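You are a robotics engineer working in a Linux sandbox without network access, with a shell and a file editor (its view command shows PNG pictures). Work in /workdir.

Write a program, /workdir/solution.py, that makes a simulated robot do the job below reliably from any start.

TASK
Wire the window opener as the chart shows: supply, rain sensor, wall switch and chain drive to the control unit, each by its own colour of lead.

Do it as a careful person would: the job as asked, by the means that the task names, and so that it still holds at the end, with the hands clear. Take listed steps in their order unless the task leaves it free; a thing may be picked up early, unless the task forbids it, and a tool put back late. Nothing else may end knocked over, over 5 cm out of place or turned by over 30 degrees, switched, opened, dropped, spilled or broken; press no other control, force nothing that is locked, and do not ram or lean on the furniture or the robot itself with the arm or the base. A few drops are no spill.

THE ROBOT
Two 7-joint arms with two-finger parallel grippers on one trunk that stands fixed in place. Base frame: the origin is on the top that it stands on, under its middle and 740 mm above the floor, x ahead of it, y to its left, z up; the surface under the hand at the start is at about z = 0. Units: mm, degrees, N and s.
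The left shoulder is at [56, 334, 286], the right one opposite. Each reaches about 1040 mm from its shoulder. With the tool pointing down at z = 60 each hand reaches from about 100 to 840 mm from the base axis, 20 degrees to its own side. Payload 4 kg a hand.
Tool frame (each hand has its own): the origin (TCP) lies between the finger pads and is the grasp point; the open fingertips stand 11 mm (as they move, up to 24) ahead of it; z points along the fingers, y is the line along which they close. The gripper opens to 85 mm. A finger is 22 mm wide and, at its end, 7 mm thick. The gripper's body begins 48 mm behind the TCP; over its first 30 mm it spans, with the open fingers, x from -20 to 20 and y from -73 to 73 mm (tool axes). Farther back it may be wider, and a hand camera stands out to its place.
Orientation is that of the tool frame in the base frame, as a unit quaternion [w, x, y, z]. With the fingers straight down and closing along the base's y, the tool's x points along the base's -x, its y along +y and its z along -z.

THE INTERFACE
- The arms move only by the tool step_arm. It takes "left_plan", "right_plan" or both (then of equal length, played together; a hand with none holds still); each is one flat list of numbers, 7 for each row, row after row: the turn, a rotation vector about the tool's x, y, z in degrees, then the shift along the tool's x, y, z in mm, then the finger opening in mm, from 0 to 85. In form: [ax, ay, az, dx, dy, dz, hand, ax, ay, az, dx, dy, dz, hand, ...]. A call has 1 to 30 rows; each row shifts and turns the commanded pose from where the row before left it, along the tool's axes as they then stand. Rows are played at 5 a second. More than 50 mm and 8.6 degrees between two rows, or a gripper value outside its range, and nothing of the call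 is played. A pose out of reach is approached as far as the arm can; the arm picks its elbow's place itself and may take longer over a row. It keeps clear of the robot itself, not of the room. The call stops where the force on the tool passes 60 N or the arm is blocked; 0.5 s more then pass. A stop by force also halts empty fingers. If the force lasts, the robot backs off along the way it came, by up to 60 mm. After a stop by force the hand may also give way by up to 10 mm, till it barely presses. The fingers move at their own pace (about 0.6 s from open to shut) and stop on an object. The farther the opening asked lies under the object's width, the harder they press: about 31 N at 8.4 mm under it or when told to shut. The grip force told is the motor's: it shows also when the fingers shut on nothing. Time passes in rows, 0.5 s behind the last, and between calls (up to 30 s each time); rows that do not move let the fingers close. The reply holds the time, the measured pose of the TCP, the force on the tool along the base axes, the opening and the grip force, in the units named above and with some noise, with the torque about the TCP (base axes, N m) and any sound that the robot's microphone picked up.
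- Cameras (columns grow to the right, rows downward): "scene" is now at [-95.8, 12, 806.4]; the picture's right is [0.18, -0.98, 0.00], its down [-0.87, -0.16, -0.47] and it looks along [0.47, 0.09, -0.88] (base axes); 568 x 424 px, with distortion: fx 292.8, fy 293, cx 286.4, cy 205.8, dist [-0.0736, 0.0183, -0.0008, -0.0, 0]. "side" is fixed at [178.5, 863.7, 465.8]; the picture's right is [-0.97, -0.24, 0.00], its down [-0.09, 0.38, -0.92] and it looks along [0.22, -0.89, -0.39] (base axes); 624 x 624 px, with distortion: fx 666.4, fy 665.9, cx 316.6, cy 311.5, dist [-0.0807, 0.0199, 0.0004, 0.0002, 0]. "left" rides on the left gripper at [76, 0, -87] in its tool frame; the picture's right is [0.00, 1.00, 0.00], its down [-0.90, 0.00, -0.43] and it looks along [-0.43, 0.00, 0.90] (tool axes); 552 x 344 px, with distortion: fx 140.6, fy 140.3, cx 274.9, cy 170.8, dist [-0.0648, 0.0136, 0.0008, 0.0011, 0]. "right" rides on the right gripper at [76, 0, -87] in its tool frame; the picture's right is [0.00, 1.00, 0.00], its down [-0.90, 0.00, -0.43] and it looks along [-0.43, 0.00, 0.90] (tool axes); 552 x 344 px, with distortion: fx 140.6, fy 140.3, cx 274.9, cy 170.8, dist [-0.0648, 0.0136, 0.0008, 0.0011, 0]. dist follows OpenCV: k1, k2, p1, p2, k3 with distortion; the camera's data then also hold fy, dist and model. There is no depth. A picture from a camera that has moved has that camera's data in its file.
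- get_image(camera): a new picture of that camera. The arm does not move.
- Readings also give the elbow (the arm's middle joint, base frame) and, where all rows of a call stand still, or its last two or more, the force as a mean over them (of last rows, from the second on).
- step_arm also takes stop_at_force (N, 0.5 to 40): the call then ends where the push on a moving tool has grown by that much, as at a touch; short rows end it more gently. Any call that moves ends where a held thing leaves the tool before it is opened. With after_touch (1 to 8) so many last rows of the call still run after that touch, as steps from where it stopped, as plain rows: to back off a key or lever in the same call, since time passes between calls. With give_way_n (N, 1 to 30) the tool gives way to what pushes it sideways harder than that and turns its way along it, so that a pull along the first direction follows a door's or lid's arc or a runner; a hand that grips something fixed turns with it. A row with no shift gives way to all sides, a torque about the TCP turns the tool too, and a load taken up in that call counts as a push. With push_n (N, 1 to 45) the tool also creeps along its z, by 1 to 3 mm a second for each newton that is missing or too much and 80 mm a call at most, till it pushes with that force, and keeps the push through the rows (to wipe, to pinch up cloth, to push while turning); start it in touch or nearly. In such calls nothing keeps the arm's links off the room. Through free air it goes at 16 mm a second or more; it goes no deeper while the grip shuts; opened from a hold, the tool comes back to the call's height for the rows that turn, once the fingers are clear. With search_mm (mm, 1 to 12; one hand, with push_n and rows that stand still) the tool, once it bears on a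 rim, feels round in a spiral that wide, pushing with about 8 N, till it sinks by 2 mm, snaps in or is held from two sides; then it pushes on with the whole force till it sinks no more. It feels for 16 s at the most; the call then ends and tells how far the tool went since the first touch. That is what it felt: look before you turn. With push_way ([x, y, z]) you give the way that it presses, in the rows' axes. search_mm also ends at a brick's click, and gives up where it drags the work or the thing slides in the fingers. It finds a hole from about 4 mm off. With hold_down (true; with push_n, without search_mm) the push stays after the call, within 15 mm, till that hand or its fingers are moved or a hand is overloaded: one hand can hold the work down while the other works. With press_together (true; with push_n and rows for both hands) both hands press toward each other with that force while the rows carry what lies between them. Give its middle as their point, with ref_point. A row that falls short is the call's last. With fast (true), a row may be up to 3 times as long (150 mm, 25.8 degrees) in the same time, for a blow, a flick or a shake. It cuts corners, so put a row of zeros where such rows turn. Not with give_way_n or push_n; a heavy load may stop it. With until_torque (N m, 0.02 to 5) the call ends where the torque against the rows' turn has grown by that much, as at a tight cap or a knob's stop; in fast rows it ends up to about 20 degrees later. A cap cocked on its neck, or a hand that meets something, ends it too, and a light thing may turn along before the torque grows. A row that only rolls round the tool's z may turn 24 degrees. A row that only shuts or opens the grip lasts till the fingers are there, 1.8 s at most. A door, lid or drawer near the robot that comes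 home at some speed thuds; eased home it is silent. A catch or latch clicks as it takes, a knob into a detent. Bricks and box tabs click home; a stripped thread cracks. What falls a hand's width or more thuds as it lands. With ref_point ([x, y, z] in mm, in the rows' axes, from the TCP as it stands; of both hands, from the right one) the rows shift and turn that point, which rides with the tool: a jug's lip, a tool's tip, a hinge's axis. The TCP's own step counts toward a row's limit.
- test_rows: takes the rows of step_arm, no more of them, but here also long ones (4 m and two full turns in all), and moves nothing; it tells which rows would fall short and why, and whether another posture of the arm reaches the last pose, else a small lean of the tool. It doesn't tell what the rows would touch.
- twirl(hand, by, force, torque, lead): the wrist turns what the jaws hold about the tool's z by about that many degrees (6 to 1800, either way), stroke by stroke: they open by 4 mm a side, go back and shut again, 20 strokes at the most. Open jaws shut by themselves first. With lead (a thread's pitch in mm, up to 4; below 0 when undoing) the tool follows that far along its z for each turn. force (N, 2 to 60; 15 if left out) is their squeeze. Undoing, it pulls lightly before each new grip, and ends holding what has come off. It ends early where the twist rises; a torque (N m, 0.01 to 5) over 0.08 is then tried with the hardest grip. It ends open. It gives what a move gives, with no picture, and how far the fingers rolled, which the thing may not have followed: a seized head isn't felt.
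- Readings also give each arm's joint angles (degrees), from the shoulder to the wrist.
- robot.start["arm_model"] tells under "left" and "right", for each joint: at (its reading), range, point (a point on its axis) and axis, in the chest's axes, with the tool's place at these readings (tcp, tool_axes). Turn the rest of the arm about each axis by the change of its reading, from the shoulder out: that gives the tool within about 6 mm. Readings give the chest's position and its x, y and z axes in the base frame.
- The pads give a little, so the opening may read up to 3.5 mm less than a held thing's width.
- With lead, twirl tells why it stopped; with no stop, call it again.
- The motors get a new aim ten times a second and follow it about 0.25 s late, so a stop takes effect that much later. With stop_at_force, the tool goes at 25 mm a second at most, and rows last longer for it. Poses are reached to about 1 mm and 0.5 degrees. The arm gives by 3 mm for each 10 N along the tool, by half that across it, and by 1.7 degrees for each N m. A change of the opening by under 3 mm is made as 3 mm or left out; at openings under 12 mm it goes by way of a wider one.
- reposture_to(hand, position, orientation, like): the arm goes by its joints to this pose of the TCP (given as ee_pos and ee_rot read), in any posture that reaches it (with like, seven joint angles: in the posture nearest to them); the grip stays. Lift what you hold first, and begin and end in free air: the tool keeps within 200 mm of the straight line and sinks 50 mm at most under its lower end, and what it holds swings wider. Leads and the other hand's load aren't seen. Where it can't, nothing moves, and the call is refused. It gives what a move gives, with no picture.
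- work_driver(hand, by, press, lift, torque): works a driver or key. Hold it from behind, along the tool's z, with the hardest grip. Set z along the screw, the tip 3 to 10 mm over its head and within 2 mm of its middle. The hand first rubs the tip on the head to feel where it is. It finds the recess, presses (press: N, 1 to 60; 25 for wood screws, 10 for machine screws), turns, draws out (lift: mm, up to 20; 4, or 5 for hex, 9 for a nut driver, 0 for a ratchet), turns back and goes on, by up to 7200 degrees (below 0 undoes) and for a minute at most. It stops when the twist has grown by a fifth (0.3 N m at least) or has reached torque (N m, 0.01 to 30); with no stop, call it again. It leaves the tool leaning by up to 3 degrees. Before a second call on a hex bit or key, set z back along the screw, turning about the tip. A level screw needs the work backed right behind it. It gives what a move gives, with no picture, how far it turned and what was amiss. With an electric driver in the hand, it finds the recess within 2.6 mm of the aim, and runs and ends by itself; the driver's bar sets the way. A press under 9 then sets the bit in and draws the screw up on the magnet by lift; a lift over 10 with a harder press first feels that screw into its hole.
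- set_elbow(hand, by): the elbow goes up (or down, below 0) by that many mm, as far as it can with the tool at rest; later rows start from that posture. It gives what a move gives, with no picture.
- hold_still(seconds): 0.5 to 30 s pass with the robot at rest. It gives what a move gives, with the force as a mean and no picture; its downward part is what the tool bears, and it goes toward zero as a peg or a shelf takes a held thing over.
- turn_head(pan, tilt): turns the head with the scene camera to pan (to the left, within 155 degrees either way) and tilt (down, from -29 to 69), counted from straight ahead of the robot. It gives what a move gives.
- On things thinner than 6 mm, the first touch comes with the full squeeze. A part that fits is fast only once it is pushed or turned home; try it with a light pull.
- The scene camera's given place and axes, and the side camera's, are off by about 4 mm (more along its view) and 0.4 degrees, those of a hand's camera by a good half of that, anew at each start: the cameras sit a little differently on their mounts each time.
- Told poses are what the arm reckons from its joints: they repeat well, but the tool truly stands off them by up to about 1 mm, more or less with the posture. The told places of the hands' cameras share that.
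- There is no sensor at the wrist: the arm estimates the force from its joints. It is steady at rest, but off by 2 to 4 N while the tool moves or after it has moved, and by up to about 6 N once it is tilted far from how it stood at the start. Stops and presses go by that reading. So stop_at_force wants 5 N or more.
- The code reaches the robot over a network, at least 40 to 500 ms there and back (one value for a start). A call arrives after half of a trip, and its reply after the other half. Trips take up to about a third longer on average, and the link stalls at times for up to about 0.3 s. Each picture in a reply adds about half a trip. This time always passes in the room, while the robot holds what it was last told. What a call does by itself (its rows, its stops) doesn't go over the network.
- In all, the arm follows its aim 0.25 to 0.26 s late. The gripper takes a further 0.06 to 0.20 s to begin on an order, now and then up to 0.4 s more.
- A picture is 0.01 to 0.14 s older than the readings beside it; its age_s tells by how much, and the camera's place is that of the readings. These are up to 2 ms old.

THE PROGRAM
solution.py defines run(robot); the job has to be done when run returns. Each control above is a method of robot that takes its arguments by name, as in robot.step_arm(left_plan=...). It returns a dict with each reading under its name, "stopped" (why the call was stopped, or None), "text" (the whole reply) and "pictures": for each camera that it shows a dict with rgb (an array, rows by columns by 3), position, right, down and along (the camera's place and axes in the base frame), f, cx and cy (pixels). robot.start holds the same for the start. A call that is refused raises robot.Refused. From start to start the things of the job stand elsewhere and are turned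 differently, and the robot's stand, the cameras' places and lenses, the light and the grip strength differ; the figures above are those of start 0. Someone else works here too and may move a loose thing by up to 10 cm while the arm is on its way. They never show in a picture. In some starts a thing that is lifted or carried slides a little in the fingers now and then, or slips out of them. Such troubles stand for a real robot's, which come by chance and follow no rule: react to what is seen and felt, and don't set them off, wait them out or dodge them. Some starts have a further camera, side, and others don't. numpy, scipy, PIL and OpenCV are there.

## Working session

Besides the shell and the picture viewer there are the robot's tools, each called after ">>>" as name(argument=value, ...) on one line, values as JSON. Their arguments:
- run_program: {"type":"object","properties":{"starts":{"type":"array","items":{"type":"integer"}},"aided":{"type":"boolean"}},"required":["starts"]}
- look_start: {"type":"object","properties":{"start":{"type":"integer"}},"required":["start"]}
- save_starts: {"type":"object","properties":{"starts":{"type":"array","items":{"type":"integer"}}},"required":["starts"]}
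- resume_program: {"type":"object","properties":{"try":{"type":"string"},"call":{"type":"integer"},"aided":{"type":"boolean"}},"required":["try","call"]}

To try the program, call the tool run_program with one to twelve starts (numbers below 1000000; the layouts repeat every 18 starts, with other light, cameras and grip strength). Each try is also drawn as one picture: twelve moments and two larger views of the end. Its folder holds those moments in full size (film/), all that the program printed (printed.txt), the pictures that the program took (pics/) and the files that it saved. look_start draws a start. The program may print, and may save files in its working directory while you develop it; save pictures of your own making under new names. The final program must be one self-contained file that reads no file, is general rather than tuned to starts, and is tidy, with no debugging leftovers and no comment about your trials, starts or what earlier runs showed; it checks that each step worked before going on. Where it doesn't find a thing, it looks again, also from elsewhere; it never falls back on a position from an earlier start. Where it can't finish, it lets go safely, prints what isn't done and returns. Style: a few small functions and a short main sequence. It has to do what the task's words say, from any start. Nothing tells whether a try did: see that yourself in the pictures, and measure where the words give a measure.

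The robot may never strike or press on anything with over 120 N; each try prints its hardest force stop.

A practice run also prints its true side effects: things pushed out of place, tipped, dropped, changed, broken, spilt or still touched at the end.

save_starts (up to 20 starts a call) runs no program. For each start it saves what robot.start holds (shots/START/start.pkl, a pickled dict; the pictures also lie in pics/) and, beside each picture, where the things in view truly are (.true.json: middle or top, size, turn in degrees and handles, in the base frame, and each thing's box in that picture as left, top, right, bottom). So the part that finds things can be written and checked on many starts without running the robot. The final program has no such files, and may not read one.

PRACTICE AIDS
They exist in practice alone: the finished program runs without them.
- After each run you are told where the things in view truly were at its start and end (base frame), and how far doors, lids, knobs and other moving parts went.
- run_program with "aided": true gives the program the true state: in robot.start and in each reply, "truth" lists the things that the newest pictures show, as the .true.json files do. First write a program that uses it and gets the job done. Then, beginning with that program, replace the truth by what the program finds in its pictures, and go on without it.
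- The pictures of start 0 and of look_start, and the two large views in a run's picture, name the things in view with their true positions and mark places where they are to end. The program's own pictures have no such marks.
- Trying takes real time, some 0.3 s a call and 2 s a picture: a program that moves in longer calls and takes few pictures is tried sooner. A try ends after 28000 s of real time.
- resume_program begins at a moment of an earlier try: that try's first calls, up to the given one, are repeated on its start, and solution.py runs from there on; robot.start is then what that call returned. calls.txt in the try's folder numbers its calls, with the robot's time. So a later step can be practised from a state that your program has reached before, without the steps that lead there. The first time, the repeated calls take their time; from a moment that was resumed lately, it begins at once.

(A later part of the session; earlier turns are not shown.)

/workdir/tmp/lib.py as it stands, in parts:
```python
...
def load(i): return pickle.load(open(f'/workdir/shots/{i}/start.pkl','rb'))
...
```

View /workdir/tmp/c.png

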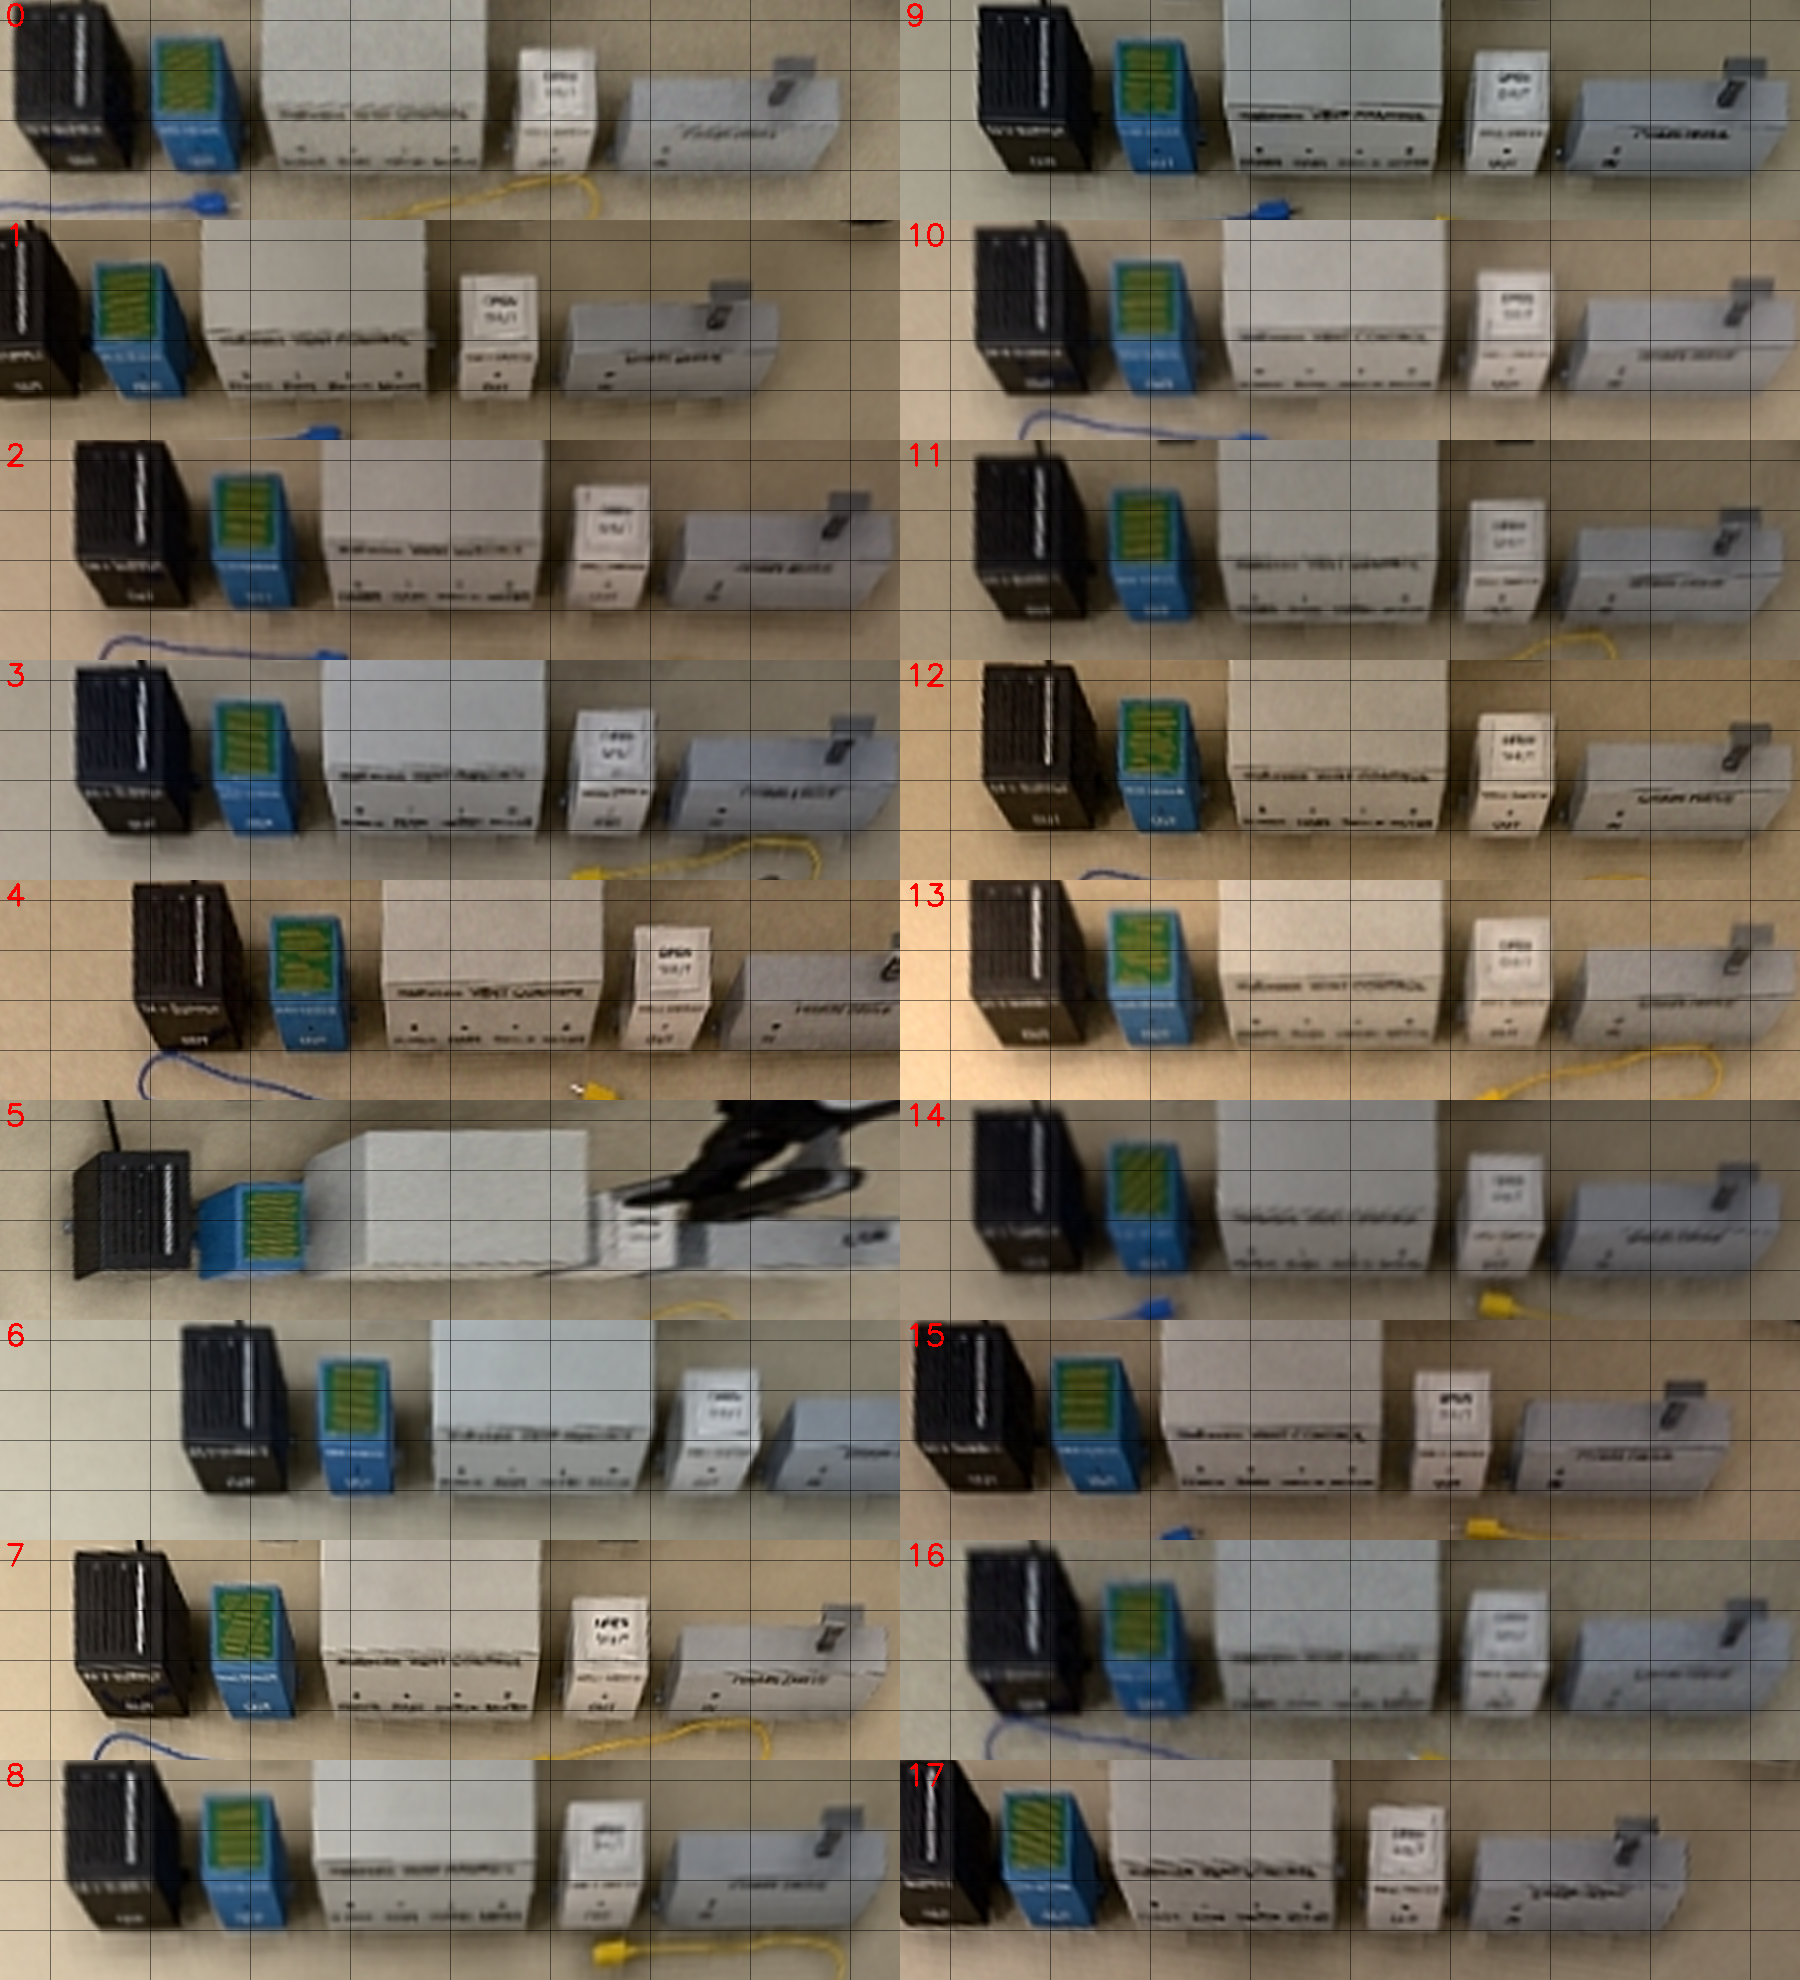

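```bash
cd /workdir/tmp; python3 - <<'E'
from lib import *
for i in [0,18,1,19,3,21,5,23,41,59,16,34]:
    d=load(i)
    T=json.load(open(f'/workdir/shots/{i}/pics/000_scene.true.json'))['things']
    print(i,d['left_ee_pos'],d['left_joint angles'],d['right_joint angles'],d['head pan, tilt'],list(d['pictures']),[t['centre'][:2] for t in T if 'plug' in t['name']][:8])
for i in range(18):
    d=load(i); print(i,d['left_joint angles'],d['right_joint angles'], d['left_ee_rot'],d['right_ee_rot'])
E
cat > /workdir/tmp/base.py <<'E'
import numpy as np, cv2, pickle, time
from scipy.spatial.transform import Rotation as Rot, Slerp
def pose(r,h):
    w,x,y,z=r[h+'_ee_rot']
    return np.array(r[h+'_ee_pos'],float),Rot.from_quat([x,y,z,w]).as_matrix()
def aim(yaw,tilt):
    """camera ahead: tool x along yaw, leaning back by tilt"""
    return (Rot.from_euler('z',yaw,degrees=True)*Rot.from_euler('y',-tilt,degrees=True)).as_matrix()@np.diag([1.,-1,-1])
def rows(p0,R0,p1,R1,gap,step=45,turn=8):
    rv=Rot.from_matrix(R0.T@R1).as_rotvec(degrees=True)
    n=max(1,int(np.ceil(max(np.linalg.norm(p1-p0)/step,np.linalg.norm(rv)/turn))))
    out=[];R=R0
    for k in range(n):
        out.append([*(rv/n),*(R.T@(p1-p0)/n),gap]); R=R@Rot.from_rotvec(rv/n,degrees=True).as_matrix()
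    return out
class B:
    def __init__(s,robot): s.r=robot; s.last=robot.start
    def go(s,h,p,R,gap,step=45,verbose=True,**kw):
        p=np.array(p,float)
        rs=rows(*pose(s.last,h),p,R,gap,step)
        for i in range(0,len(rs),30):
            t=time.time()
            s.last=s.r.step_arm(**{h+'_plan':[float(v) for r in rs[i:i+30] for v in r]},**kw)
        p1,R1=pose(s.last,h)
        if verbose: print('go',h,p.round(1),'err',(p1-p).round(1),np.round(Rot.from_matrix(R.T@R1).as_rotvec(degrees=True),1),s.last[h+'_joint angles'],s.last[h+'_ft_force'],s.last[h+'_finger_gap'],s.last['stopped'],list(s.last['pictures']),s.last['t'])
        return s.last
E
cat /workdir/tmp/base.py - > /workdir/solution.py <<'E'
def run(robot):
    b=B(robot)
    print([a for a in dir(robot) if not a.startswith('_')])
    r=b.go('right',[350,-350,300],aim(180,0),85)
    print(r['text'])
    for yaw in (-110,-50,0):
        b.go('left',[400,200,250],aim(yaw,0),85)
    for y in (340,250,130,30):
        r=b.go('left',[370,y,60],aim(0,45),85)
        if not r['pictures']: print(robot.get_image(camera='left')['text'])
    r=b.go('left',[370,30,60],aim(0,45),15)
    for y in (-100,-200):
        r=b.go('left',[370,y,60],aim(0,45),15)
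        if not r['pictures']: robot.get_image(camera='left')
    r=b.go('left',[400,100,60],aim(0,30),15)
    if not r['pictures']: robot.get_image(camera='left')
    r=b.go('left',[400,100,60],aim(0,60),15)
    if not r['pictures']: robot.get_image(camera='left')
    r=b.go('left',[330,100,60],aim(0,30),40)
    if not r['pictures']: robot.get_image(camera='left')
E
```

```text
0 [459.2, 290.4, 317.1] [-42.2, 30.7, -77.0, 88.2, 29.9, 84.9, 144.3] [3.5, 23.0, -36.4, 87.8, 14.1, 73.7, 138.4] [10.5, 61.6] ['scene', 'right', 'left', 'side'] [[210.0, 95.0], [251.0, 71.0], [359.0, 228.0], [407.0, 229.0], [334.0, 60.0], [375.0, 85.0], [176.0, -41.0], [223.0, -46.0]]
18 [378.9, 260.8, 347.5] [-34.3, 5.1, -50.1, 95.7, 3.9, 81.0, 163.7] [15.0, 8.8, -25.0, 84.6, 3.7, 87.5, 140.3] [1.9, 61.3] ['scene', 'right', 'left', 'side'] [[210.0, 95.0], [251.0, 71.0], [359.0, 228.0], [407.0, 229.0], [334.0, 60.0], [375.0, 85.0], [176.0, -41.0], [223.0, -46.0]]
1 [430.9, 407.7, 355.8] [31.2, 11.5, 54.0, 88.9, -9.3, 84.3, -157.0] [43.9, 17.3, 0.2, 79.3, -0.1, 83.3, 136.3] [4.5, 60.1] ['scene', 'right', 'left', 'side'] [[188.0, 148.0], [236.0, 151.0], [351.0, 113.0], [399.0, 116.0], [305.0, 46.0], [351.0, 31.0], [232.0, -35.0], [279.0, -39.0]]
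19 [430.3, 332.5, 325.0] [-54.3, 38.5, -96.1, 92.2, 38.3, 92.0, 138.1] [37.3, 18.3, -7.5, 90.3, 2.7, 71.6, 134.7] [11.0, 60.1] ['scene', 'right', 'left', 'side'] [[188.0, 148.0], [236.0, 151.0], [351.0, 113.0], [399.0, 116.0], [305.0, 46.0], [351.0, 31.0], [232.0, -35.0], [279.0, -39.0]]
3 [357.8, 115.1, 361.5] [15.4, 8.9, -24.0, 87.6, 3.5, 84.5, 140.5] [-2.4, 19.6, -40.6, 83.4, 12.7, 81.7, 141.6] [-3.3, 60.5] ['scene', 'right', 'left', 'side'] [[176.0, 105.0], [222.0, 92.0], [308.0, 30.0], [356.0, 26.0], [344.0, -141.0], [391.0, -130.0], [228.0, -171.0], [236.0, -149.0]]
21 [423.5, 178.9, 329.6] [-5.3, 14.8, -36.1, 88.2, 8.8, 79.9, 148.5] [16.1, 8.5, -23.2, 84.9, 3.4, 87.2, 140.7] [-3.8, 62.2] ['scene', 'right', 'left', 'side'] [[176.0, 105.0], [222.0, 92.0], [308.0, 30.0], [356.0, 26.0], [344.0, -141.0], [391.0, -130.0], [228.0, -171.0], [236.0, -149.0]]
5 [437.1, 142.8, 322.4] [-0.9, 19.6, -38.6, 84.4, 12.2, 80.3, 141.9] [-8.7, 18.7, -45.3, 87.3, 13.4, 79.7, 142.5] [-21.5, 47.6] ['scene', 'right', 'left', 'side'] [[434.0, -166.0], [405.0, -127.0], [533.0, -28.0], [532.0, 20.0], [651.0, -48.0], [635.0, -3.0], [602.0, -175.0], [589.0, -129.0]]
23 [416.5, 196.2, 326.5] [-3.4, 12.1, -29.6, 91.0, 6.1, 78.5, 153.0] [-15.4, 15.7, -49.3, 84.1, 11.9, 85.6, 146.2] [-15.3, 52.0] ['scene', 'right', 'left', 'side'] [[434.0, -166.0], [405.0, -127.0], [533.0, -28.0], [532.0, 20.0], [651.0, -48.0], [635.0, -3.0], [602.0, -175.0], [589.0, -129.0]]
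41 [439.1, 135.0, 349.8] [7.0, 18.1, -28.6, 79.2, 8.6, 84.9, 144.9] [-39.0, 25.8, -86.2, 86.6, 25.8, 91.3, 133.8] [-12.6, 53.7] ['scene', 'right', 'left', 'side'] [[434.0, -166.0], [405.0, -127.0], [533.0, -28.0], [532.0, 20.0], [651.0, -48.0], [635.0, -3.0], [602.0, -175.0], [589.0, -129.0]]
59 [430.6, 158.9, 288.4] [-6.1, 19.9, -42.3, 91.4, 13.7, 74.1, 141.7] [-34.4, 33.4, -74.7, 84.9, 32.2, 85.9, 139.8] [-11.5, 52.9] ['scene', 'right', 'left', 'side'] [[434.0, -166.0], [405.0, -127.0], [533.0, -28.0], [532.0, 20.0], [651.0, -48.0], [635.0, -3.0], [602.0, -175.0], [589.0, -129.0]]
16 [413.7, 201.7, 337.7] [-32.9, 26.2, -79.6, 89.3, 25.9, 86.0, 132.5] [8.8, 7.2, -29.2, 86.6, 3.5, 87.2, 142.0] [-1.9, 59.0] ['scene', 'right', 'left', 'side'] [[229.0, 86.0], [276.0, 77.0], [334.0, 141.0], [376.0, 118.0], [347.0, -61.0], [389.0, -84.0], [202.0, -166.0], [256.0, -155.0]]
34 [410.3, 208.5, 352.4] [-31.1, 18.8, -68.4, 87.9, 17.5, 85.3, 142.3] [15.5, 8.6, -23.9, 86.0, 3.5, 86.2, 140.7] [2.6, 60.4] ['scene', 'right', 'left', 'side'] [[229.0, 86.0], [276.0, 77.0], [334.0, 141.0], [376.0, 118.0], [347.0, -61.0], [389.0, -84.0], [202.0, -166.0], [256.0, -155.0]]
0 [-42.2, 30.7, -77.0, 88.2, 29.9, 84.9, 144.3] [3.5, 23.0, -36.4, 87.8, 14.1, 73.7, 138.4] [0.0, 0.0, 1.0, 0.0] [0.001, 0.0, 1.0, 0.0]
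1 [31.2, 11.5, 54.0, 88.9, -9.3, 84.3, -157.0] [43.9, 17.3, 0.2, 79.3, -0.1, 83.3, 136.3] [0.001, -0.001, 1.0, 0.0] [0.0, 0.0, 1.0, 0.0]
2 [-16.6, 28.2, -49.8, 82.2, 21.6, 79.4, 146.3] [-29.9, 17.3, -65.6, 86.4, 15.7, 86.4, 144.3] [0.001, 0.0, 1.0, 0.0] [0.001, 0.0, 1.0, 0.001]
3 [15.4, 8.9, -24.0, 87.6, 3.5, 84.5, 140.5] [-2.4, 19.6, -40.6, 83.4, 12.7, 81.7, 141.6] [-0.001, 0.0, 1.0, 0.0] [0.0, 0.0, 1.0, 0.0]
4 [22.2, 11.6, -20.9, 81.5, 4.4, 87.5, 137.5] [-32.0, 21.6, -72.3, 90.0, 20.6, 83.5, 138.5] [0.003, 0.004, 1.0, 0.001] [0.0, 0.0, 1.0, 0.001]
5 [-0.9, 19.6, -38.6, 84.4, 12.2, 80.3, 141.9] [-8.7, 18.7, -45.3, 87.3, 13.4, 79.7, 142.5] [0.0, -0.001, 1.0, 0.0] [-0.001, 0.0, 1.0, 0.0]
6 [27.8, 12.5, -15.0, 80.3, 3.1, 87.6, 137.5] [119.9, -42.8, 79.5, 102.6, 42.1, 87.8, 134.0] [0.0, 0.0, 1.0, -0.001] [0.001, -0.001, 1.0, -0.001]
7 [-5.4, 20.7, -43.0, 90.1, 14.5, 74.8, 140.4] [-12.9, 16.4, -48.3, 82.4, 12.3, 86.5, 145.1] [0.001, -0.001, 1.0, 0.0] [0.001, 0.0, 1.0, 0.0]
8 [-13.7, 10.5, -39.0, 89.6, 6.7, 82.2, 154.3] [-2.6, 18.7, -40.1, 81.8, 12.0, 83.8, 142.7] [0.001, 0.0, 1.0, 0.001] [0.001, 0.0, 1.0, 0.0]
9 [-20.5, 25.6, -47.8, 88.0, 19.4, 75.0, 150.5] [1.4, 20.1, -36.7, 84.2, 12.1, 79.6, 141.5] [0.0, 0.0, 1.0, 0.0] [0.0, 0.0, 1.0, 0.0]
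10 [-0.1, 16.8, -34.7, 81.5, 9.5, 84.6, 145.8] [-21.4, 19.2, -59.9, 86.1, 16.6, 84.1, 141.3] [0.0, 0.001, 1.0, 0.0] [0.001, 0.0, 1.0, 0.001]
11 [-5.5, 16.0, -38.0, 88.1, 10.0, 79.3, 146.7] [-33.5, 34.6, -77.1, 82.6, 33.6, 88.7, 138.3] [0.0, -0.001, 1.0, 0.001] [0.001, 0.0, 1.0, 0.001]
12 [-11.7, 14.5, -40.4, 95.3, 9.8, 73.7, 149.4] [-4.6, 17.6, -40.6, 82.8, 11.4, 83.7, 144.1] [0.0, 0.0, 1.0, 0.0] [0.0, 0.0, 1.0, 0.001]
13 [-26.8, 22.1, -67.6, 90.5, 20.7, 81.3, 137.5] [-7.7, 20.3, -44.1, 92.2, 14.6, 73.5, 141.1] [0.0, 0.0, 1.0, 0.0] [0.0, 0.0, 1.0, 0.0]
14 [8.2, 16.9, -23.3, 88.2, 6.8, 76.3, 147.8] [-17.0, 30.1, -51.9, 83.4, 23.8, 78.1, 144.0] [0.0, 0.0, 1.0, 0.0] [0.0, 0.0, 1.0, 0.0]
15 [2.9, 0.7, -8.0, 92.7, 0.2, 86.5, 169.2] [22.5, 22.7, -16.3, 72.5, 6.3, 85.6, 141.9] [0.002, 0.002, 1.0, 0.001] [0.0, 0.0, 1.0, 0.0]
16 [-32.9, 26.2, -79.6, 89.3, 25.9, 86.0, 132.5] [8.8, 7.2, -29.2, 86.6, 3.5, 87.2, 142.0] [0.001, -0.001, 1.0, 0.0] [0.0, 0.0, 1.0, 0.0]
17 [127.1, -42.4, 78.9, 93.1, 41.7, 95.1, 132.5] [32.7, 15.5, -11.2, 88.0, 3.0, 76.8, 135.9] [0.0, -0.001, 1.0, 0.0] [0.0, 0.0, 1.0, 0.0]
```

>>> run_program(starts=[0], aided=true)

```text
start 0: the program ran to its end; ended at 32 s after 23 calls; force stops 0; side effects: none; picture: runs/003_start0/film.png
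truly, at the start (base frame, mm): red lead middle [286.0, 201.0, 3.0]; red plug middle [210.0, 95.0, 8.0], turned 67.0 degrees; red plug middle [251.0, 71.0, 8.0], turned 65.0 degrees; blue lead middle [382.0, 362.0, 3.0]; blue plug middle [359.0, 228.0, 8.0], turned -72.0 degrees; blue plug middle [407.0, 229.0, 8.0], turned -99.0 degrees; yellow lead middle [399.0, -51.0, 3.0]; yellow plug middle [334.0, 60.0, 8.0], turned -76.0 degrees; yellow plug middle [375.0, 85.0, 8.0], turned 30.0 degrees; black lead middle [187.0, -174.0, 3.0]; black plug middle [176.0, -41.0, 8.0], turned -116.0 degrees; black plug middle [223.0, -46.0, 8.0], turned -93.0 degrees
truly, at the end (base frame, mm): red lead middle [286.0, 201.0, 3.0]; red plug middle [210.0, 95.0, 8.0], turned 67.0 degrees; red plug middle [251.0, 71.0, 8.0], turned 65.0 degrees; blue lead middle [382.0, 362.0, 3.0]; blue plug middle [359.0, 228.0, 8.0], turned -72.0 degrees; blue plug middle [407.0, 229.0, 8.0], turned -99.0 degrees; yellow lead middle [399.0, -51.0, 3.0]; yellow plug middle [334.0, 60.0, 8.0], turned -76.0 degrees; yellow plug middle [375.0, 85.0, 8.0], turned 30.0 degrees; black lead middle [187.0, -174.0, 3.0]; black plug middle [176.0, -41.0, 8.0], turned -116.0 degrees; black plug middle [223.0, -46.0, 8.0], turned -93.0 degrees; tape roll middle [670.0, -470.0, 20.0], turned -90.0 degrees
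int angles: [-42.1, 30.7, -77.0, 88.2, 29.9, 84.9, 144.3]
left_elbow: [208.0, 478.0, 651.0]
right_ee_pos: [350.4, -350.0, 300.2]
right_ee_rot: [0.0, 0.0, 1.0, 0.0]
right_ft_force: [0.8, 0.5, -0.9]
right_ft_torque: [-0.09, 0.25, -0.08]
right_finger_gap: 85.1
right_gripper_force: 0.1
right_joint angles: [-86.2, 7.8, -88.5, 107.5, 8.2, 72.5, 175.2]
right_elbow: [52.1, -381.9, 704.1]
right joints allow a turn about the tool's z of: [360.0, -70.0]
chest position: [0.0, 0.0, 285.9]
chest axes: [[1.0, 0.0, 0.0], [0.0, 1.0, 0.0], [0.0, 0.0, 1.0]]
head pan, tilt: [10.5, 61.6]
go left [400. 200. 250.] err [ 0.  -0.1  0.5] [-0.3 -0.1 -0. ] [-21.9, 19.6, -55.9, 103.3, 17.6, 66.7, 70.3] [-0.7, 0.8, -0.6] 85.1 None [] 5.8
go left [400. 200. 250.] err [-0.1 -0.5 -0.5] [0.  0.1 0.1] [-12.0, 15.3, -40.9, 104.1, 11.1, 64.5, 17.4] [-0.1, 1.0, -1.4] 85.1 None [] 8.0
go left [400. 200. 250.] err [0.2 0.3 0.4] [-0.1  0.1 -0.1] [-4.2, 13.5, -30.3, 104.2, 7.4, 64.2, -28.8] [-1.0, -0.9, -1.1] 85.1 None [] 10.2
go left [370. 340.  60.] err [ 14.2 -62.   84.4] [  0.1 -20.    0.2] [12.4, 7.5, -2.7, 144.7, 61.7, 7.6, -74.8] [-0.9, 1.2, -0.6] 85.1 None [] 13.0
taken
go left [370. 250.  60.] err [14.1 28.  83.2] [ -0.4 -19.5  -0. ] [0.8, 8.2, -15.2, 145.1, 75.5, 8.7, -88.8] [-0.4, 2.1, -0.8] 85.1 None [] 14.4
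taken
go left [370. 130.  60.] err [ 13.8 144.9  82.3] [ -0.4 -19.3  -0. ] [-9.3, 9.6, -27.6, 144.8, 81.2, 11.5, -95.4] [-0.4, 1.9, -0.7] 85.1 None [] 15.8
taken
go left [370.  30.  60.] err [ 13.9 223.9  75.8] [ -0.2 -17.7   0.2] [-36.0, 39.6, -86.0, 145.2, 91.1, 56.0, -115.4] [0.9, 3.0, 1.4] 85.1 None [] 19.8
taken
go left [370.  30.  60.] err [ 15.  205.   70.7] [ -0.1 -16.9   0.2] [-28.5, 43.8, -86.0, 145.0, 92.2, 63.1, -121.5] [0.3, 4.4, 1.2] 15.2 None [] 20.7
go left [ 370. -100.   60.] err [ 1.6 -0.3 -0.3] [0.1 0.2 0. ] [43.7, 66.4, -57.0, 106.6, 101.1, 90.3, -147.0] [1.4, 3.9, 0.8] 15.2 None [] 23.7
go left [ 370. -200.   60.] err [ 1.1  0.5 -0.1] [ 0.7 -0.3 -0.1] [51.8, 70.6, -56.3, 85.0, 99.6, 89.9, -133.9] [-0.7, 2.4, -0.8] 15.2 None [] 25.0
go left [400. 100.  60.] err [ 1.5 -1.  -1.6] [-0.6  0.1  0.2] [7.7, 57.9, -66.2, 133.7, 103.0, 73.8, -141.5] [0.4, 2.5, -1.4] 15.2 None [] 27.9
go left [400. 100.  60.] err [ 0.9 -0.3 -0.3] [ 0.1 -2.8  0.3] [31.2, 78.0, -56.3, 142.2, 114.8, 117.3, -175.0] [1.7, 2.5, -1.8] 15.2 None [] 30.3
go left [330. 100.  60.] err [-0.5  0.6  0.2] [-0.2  0.4 -0.3] [17.9, 63.1, -73.7, 140.6, 97.2, 87.0, -157.1] [1.4, 2.6, -1.2] 39.9 None [] 31.8
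```

```bash
cd /workdir; ls runs/003_start0 runs/003_start0/pics; head -12 runs/003_start0/printed.txt; cat runs/003_start0/calls.txt | cut -c1-200
```

```text
runs/003_start0:
calls.txt
film
film.png
pics
printed.txt
solution.py

runs/003_start0/pics:
000_left.json
000_left.png
000_right.json
000_right.png
000_scene.json
000_scene.png
000_side.json
000_side.png
008_left.json
008_left.png
010_left.json
010_left.png
012_left.json
012_left.png
015_left.json
015_left.png
018_left.json
018_left.png
021_left.json
021_left.png
023_left.json
023_left.png
026_left.json
026_left.png
028_left.json
028_left.png
['Refused', 'start']
go right [ 350. -350.  300.] err [0.4 0.  0.2] [ 0.  0. -0.] [-86.2, 7.8, -88.5, 107.5, 8.2, 72.5, 175.2] [0.8, 0.5, -0.9] 85.1 None [] 3.5
t: 3.5
left_ee_pos: [459.2, 290.3, 317.0]
left_ee_rot: [0.0, 0.0, 1.0, 0.0]
left_ft_force: [-0.2, 0.4, 0.4]
left_ft_torque: [-0.04, 0.01, -0.02]
left_finger_gap: 85.1
left_gripper_force: 0.1
left_joint angles: [-42.1, 30.7, -77.0, 88.2, 29.9, 84.9, 144.3]
left_elbow: [208.0, 478.0, 651.0]
right_ee_pos: [350.4, -350.0, 300.2]
1 3.5 s step_arm
2 5.8 s step_arm
3 8.0 s step_arm
4 10.2 s step_arm
5 13.0 s step_arm
6 13.1 s get_image
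7 14.4 s step_arm
8 14.5 s get_image
9 15.8 s step_arm
10 15.9 s get_image
11 19.8 s step_arm
12 19.8 s get_image
13 20.7 s step_arm
14 23.7 s step_arm
15 23.8 s get_image
16 25.0 s step_arm
17 25.1 s get_image
18 27.9 s step_arm
19 27.9 s get_image
20 30.3 s step_arm
21 30.4 s get_image
22 31.8 s step_arm
23 31.9 s get_image
```

View /workdir/runs/003_start0/film.png

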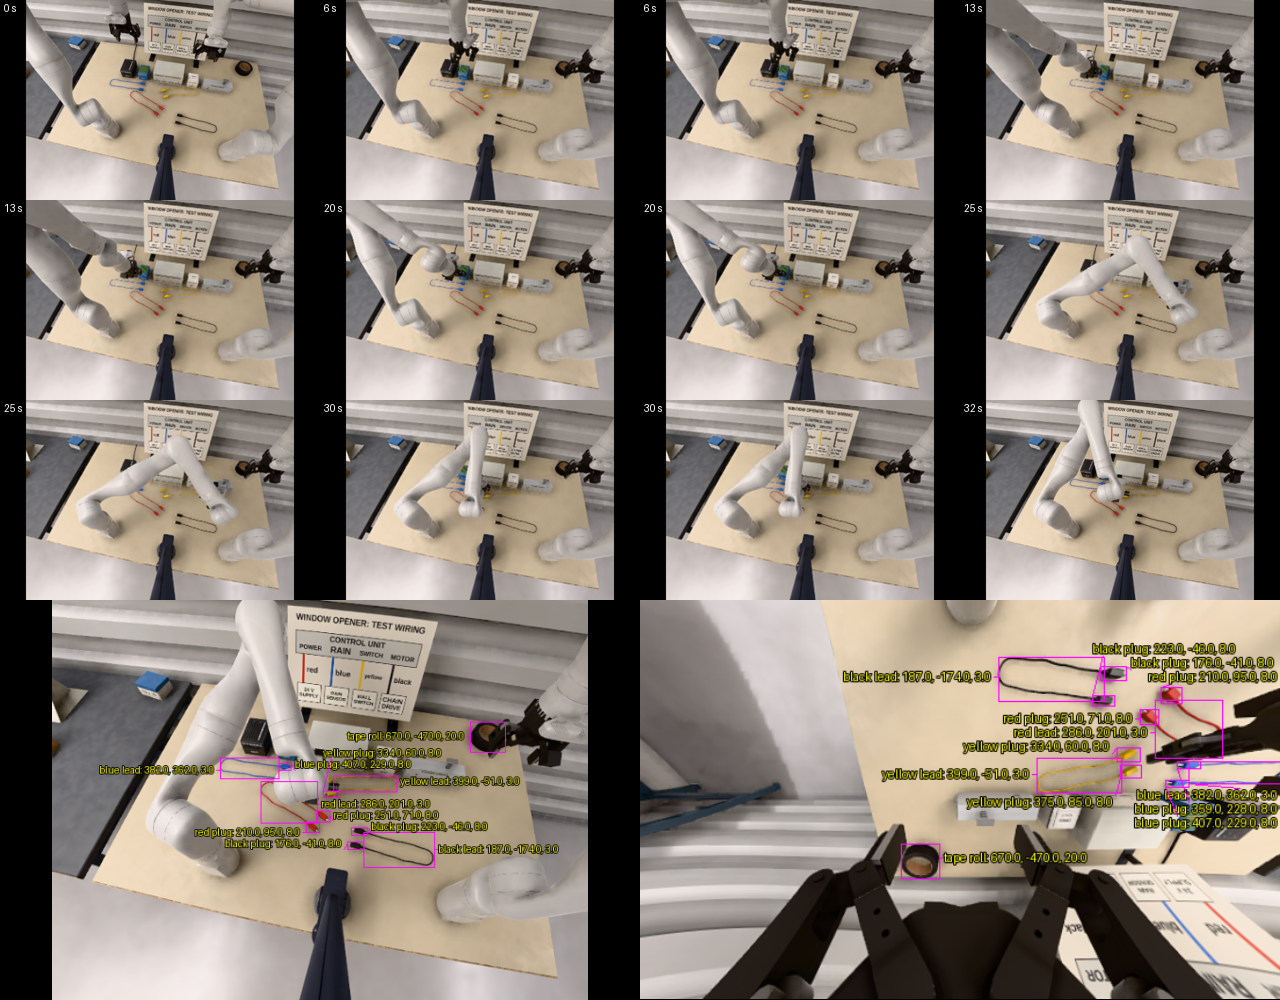

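```bash
cd /workdir; cat > tmp/tile.py <<'E'
import sys, cv2, numpy as np, os
s=float(sys.argv[1]); n=int(sys.argv[2]); fs=sys.argv[3:]
ims=[]
for f in fs:
    im=cv2.imread(f); im=cv2.resize(im,None,fx=s,fy=s,interpolation=cv2.INTER_CUBIC)
    cv2.putText(im,os.path.basename(f)[:-4],(5,18),0,0.6,(255,0,255),2); ims.append(im)
H=max(i.shape[0] for i in ims); W=max(i.shape[1] for i in ims)
ims=[cv2.copyMakeBorder(i,0,H-i.shape[0],0,W-i.shape[1],0) for i in ims]
while len(ims)%n: ims.append(ims[0]*0)
cv2.imwrite('/workdir/tmp/c.png',np.vstack([np.hstack(ims[k:k+n]) for k in range(0,len(ims),n)]))
E
P=runs/003_start0/pics; python3 tmp/tile.py 1.7 2 $P/008_left.png $P/018_left.png $P/021_left.png $P/023_left.png $P/026_left.png $P/028_left.png
```

```text
(no output)
```

View /workdir/tmp/c.png

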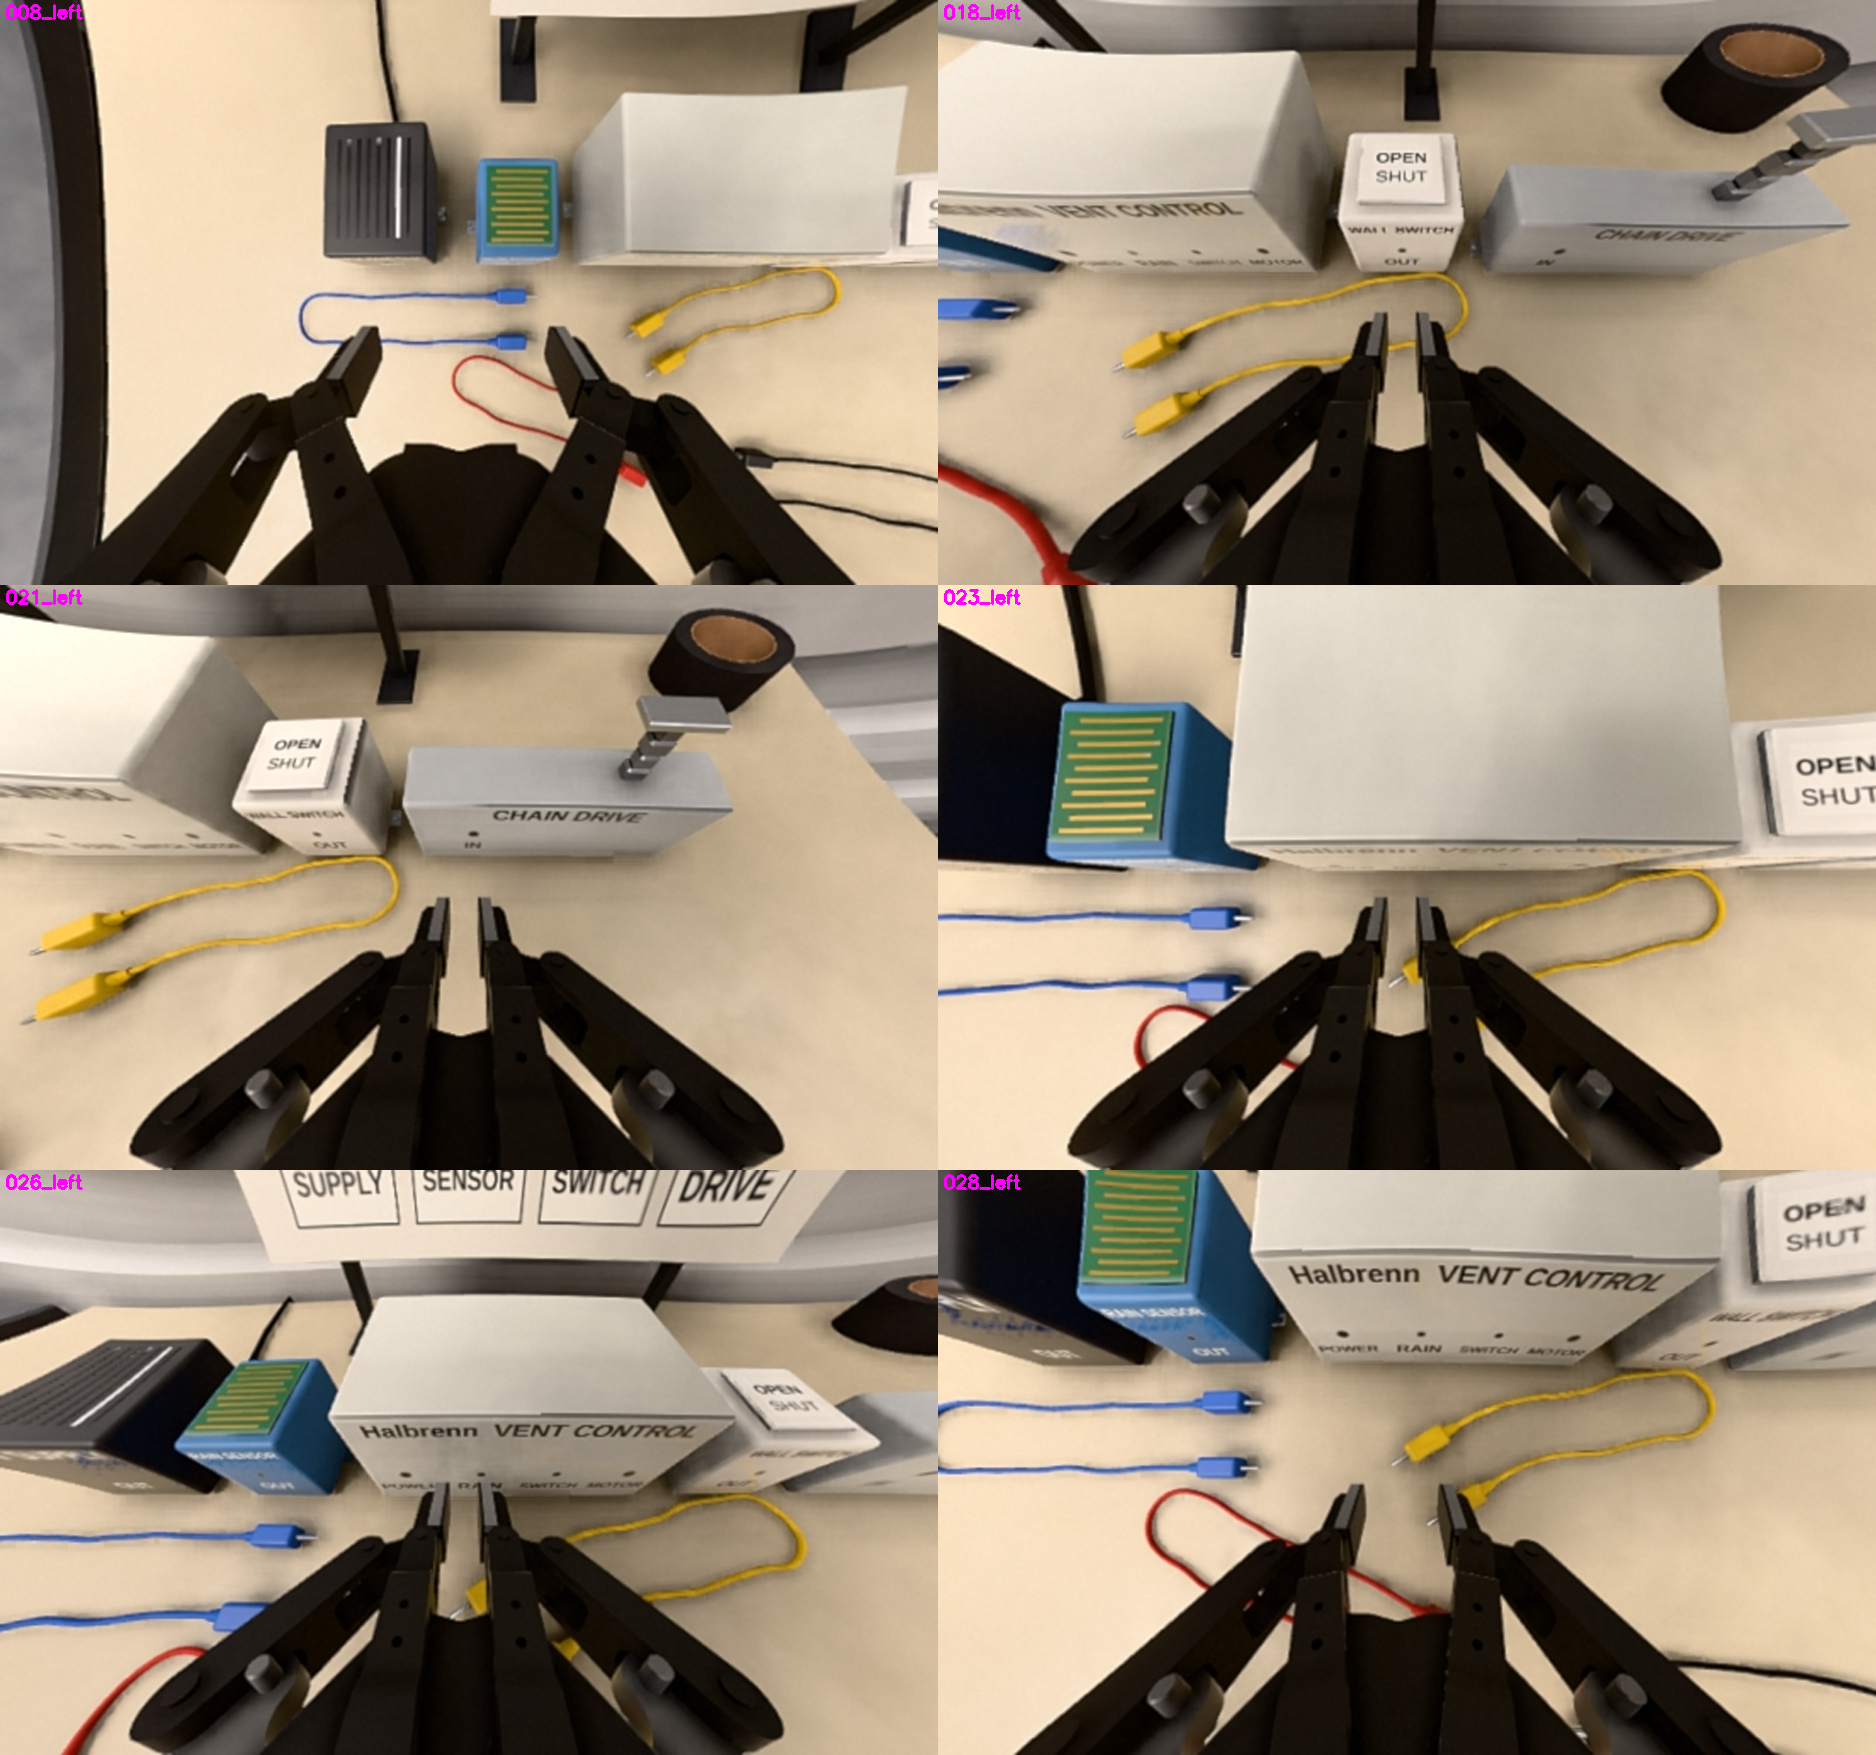

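```bash
cd /workdir; cat /workdir/tmp/base.py - > /workdir/solution.py <<'E'
def run(robot):
    b=B(robot)
    b.go('right',[350,-400,300],aim(180,0),85)
    def pic(): robot.get_image(camera='left')
    b.go('left',[400,340,150],aim(180,0),85)
    for y in (360,300,250,180,130,70,20,-40,-100,-160,-220):
        b.go('left',[415,y,50],aim(180,0),85); pic()
    for y in (-210,-100,30,130,250,360):
        b.go('left',[340,y,50],aim(180,0),85); pic()
    b.go('left',[340,200,150],aim(180,0),85)
    b.go('left',[340,200,150],aim(-90,0),85);pic()
    b.go('left',[340,200,150],aim(0,0),85);pic()
    for y in (360,250,130,30,-100,-210):
        b.go('left',[330,y,60],aim(0,15),85); pic()
    for p,yaw in (([210,95],-113),([176,-41],80),([359,228],-90),([334,60],112)):
        b.go('left',[*p,100],aim(0,15),40)
        b.go('left',[*p,100],aim(yaw,15),40); pic()
        b.go('left',[*p,45],aim(yaw,15),40); pic()
        b.go('left',[*p,100],aim(yaw,15),40)
E
```

```text
(no output)
```

>>> run_program(starts=[0], aided=true)

```text
start 0: the program ran to its end; ended at 84 s after 77 calls; force stops 0; side effects: none; picture: runs/004_start0/film.png
truly, at the start (base frame, mm): red lead middle [286.0, 201.0, 3.0]; red plug middle [210.0, 95.0, 8.0], turned 67.0 degrees; red plug middle [251.0, 71.0, 8.0], turned 65.0 degrees; blue lead middle [382.0, 362.0, 3.0]; blue plug middle [359.0, 228.0, 8.0], turned -72.0 degrees; blue plug middle [407.0, 229.0, 8.0], turned -99.0 degrees; yellow lead middle [399.0, -51.0, 3.0]; yellow plug middle [334.0, 60.0, 8.0], turned -76.0 degrees; yellow plug middle [375.0, 85.0, 8.0], turned 30.0 degrees; black lead middle [187.0, -174.0, 3.0]; black plug middle [176.0, -41.0, 8.0], turned -116.0 degrees; black plug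 middle [223.0, -46.0, 8.0], turned -93.0 degrees
truly, at the end (base frame, mm): red lead middle [286.0, 201.0, 3.0]; red plug middle [210.0, 95.0, 8.0], turned 67.0 degrees; red plug middle [251.0, 71.0, 8.0], turned 65.0 degrees; blue lead middle [382.0, 362.0, 3.0]; blue plug middle [359.0, 228.0, 8.0], turned -72.0 degrees; blue plug middle [407.0, 229.0, 8.0], turned -99.0 degrees; yellow lead middle [399.0, -51.0, 3.0]; yellow plug middle [334.0, 60.0, 8.0], turned -76.0 degrees; yellow plug middle [375.0, 85.0, 8.0], turned 30.0 degrees; black lead middle [187.0, -174.0, 3.0]; black plug middle [176.0, -41.0, 8.0], turned -116.0 degrees; black plug middle [223.0, -46.0, 8.0], turned -93.0 degrees; tape roll middle [670.0, -470.0, 20.0], turned -90.0 degrees
3] [-0.5, 2.2, -0.8] 85.1 None [] 47.9
go left [ 330. -210.   60.] err [0.7 0.6 1.1] [0.1 0.1 0.2] [41.8, 69.7, -67.6, 76.0, 78.3, 80.5, -113.1] [-0.9, 2.9, -1.7] 85.1 None [] 49.2
go left [210.  95. 100.] err [-1.2 -1.4 -2. ] [-0.2 -0.1 -0.1] [20.7, 48.9, -82.8, 138.7, 72.6, 69.2, -152.8] [-0.2, 1.8, -0.7] 40.3 None [] 52.2
go left [210.  95. 100.] err [ 0.  -2.7 -0.5] [ 18.6   0.2 -69.3] [9.0, 46.2, -85.9, 145.1, 81.3, 57.8, -112.4] [-1.5, 2.3, -1.1] 40.3 None [] 54.9
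go left [210.  95.  45.] err [ 1.  -2.9 51.7] [ 17.   -0.2 -65.5] [7.1, 47.6, -86.3, 145.0, 81.9, 57.4, -106.9] [-0.4, 2.1, -0.5] 40.3 None [] 55.7
go left [210.  95. 100.] err [ 0.  -0.1  0. ] [ 0.1 -0.   0.2] [-11.0, 60.9, -94.1, 139.1, 71.2, 56.3, -13.9] [-0.6, -0.4, -2.9] 40.3 None [] 58.2
go left [176. -41. 100.] err [ 0.5 -0.6  0. ] [ 0.1  0.1 -0.2] [49.8, 38.6, -50.3, 116.4, 57.3, 55.3, -135.8] [-1.4, 1.7, -1.2] 40.3 None [] 61.8
go left [176. -41. 100.] err [-0.7 -0.2  0.1] [-0.1  0.1 -0. ] [64.7, 37.6, -19.1, 100.3, 19.0, 59.9, -173.3] [-0.8, 0.1, -0.3] 40.3 None [] 64.4
go left [176. -41.  45.] err [ 0.1  0.4 -0.5] [-0.1  0.3  0.2] [72.7, 42.1, -6.7, 102.8, 13.2, 50.3, -167.8] [0.3, 1.3, 1.5] 40.3 None [] 65.7
go left [176. -41. 100.] err [0.6 0.4 1.2] [ 0.3 -0.5 -0.1] [76.9, 35.3, 0.3, 101.2, 6.3, 57.1, -160.9] [-0.8, -0.1, -1.4] 40.3 None [] 66.8
go left [359. 228. 100.] err [ 0.3 -0.4  0.7] [0.2 0.3 0.4] [13.6, 17.4, -14.0, 140.4, 51.8, 14.2, -75.7] [-1.5, 1.0, -0.1] 40.3 None [] 69.6
go left [359. 228. 100.] err [-0.2  0.3  0.8] [ 0.2  0.1 -0.1] [-44.7, 45.8, -73.6, 129.6, 50.5, 39.3, 28.1] [-0.6, -0.4, -2.7] 40.3 None [] 72.6
go left [359. 228.  45.] err [-0.4 -0.3 -0.3] [-0.4  0.2  0.1] [-36.9, 49.6, -60.5, 131.9, 62.5, 30.4, 20.9] [-0.4, 0.3, -1.9] 40.3 None [] 73.7
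go left [359. 228. 100.] err [-1.  -0.1  0.1] [ 0.3 -0.3 -0.3] [-44.1, 45.0, -72.8, 129.8, 50.2, 38.6, 28.2] [-1.1, -1.7, -2.5] 40.3 None [] 74.8
go left [334.  60. 100.] err [ 0.6 -0.3  0. ] [-0.1 -0.1  0.2] [50.9, 24.4, -4.0, 125.0, 33.4, 25.5, -83.9] [-0.6, 2.8, -0.6] 40.3 None [] 77.8
go left [334.  60. 100.] err [0.8 0.1 0.1] [ 0.  -0.  -0.3] [59.5, 36.0, 16.6, 101.7, -4.5, 57.4, -154.1] [1.2, 0.2, -0.1] 40.3 None [] 81.3
go left [334.  60.  45.] err [-0.2  0.9 -0.3] [-0.1  0.  -0.1] [58.8, 41.9, 15.7, 104.0, -6.3, 49.4, -153.1] [-0.9, 0.6, 2.2] 40.3 None [] 82.6
go left [334.  60. 100.] err [ 0.3 -0.9  0.7] [-0.1 -0.2 -0.1] [59.0, 35.8, 15.7, 101.8, -3.9, 57.3, -154.6] [-1.1, -1.4, -2.4] 40.3 None [] 83.7
```

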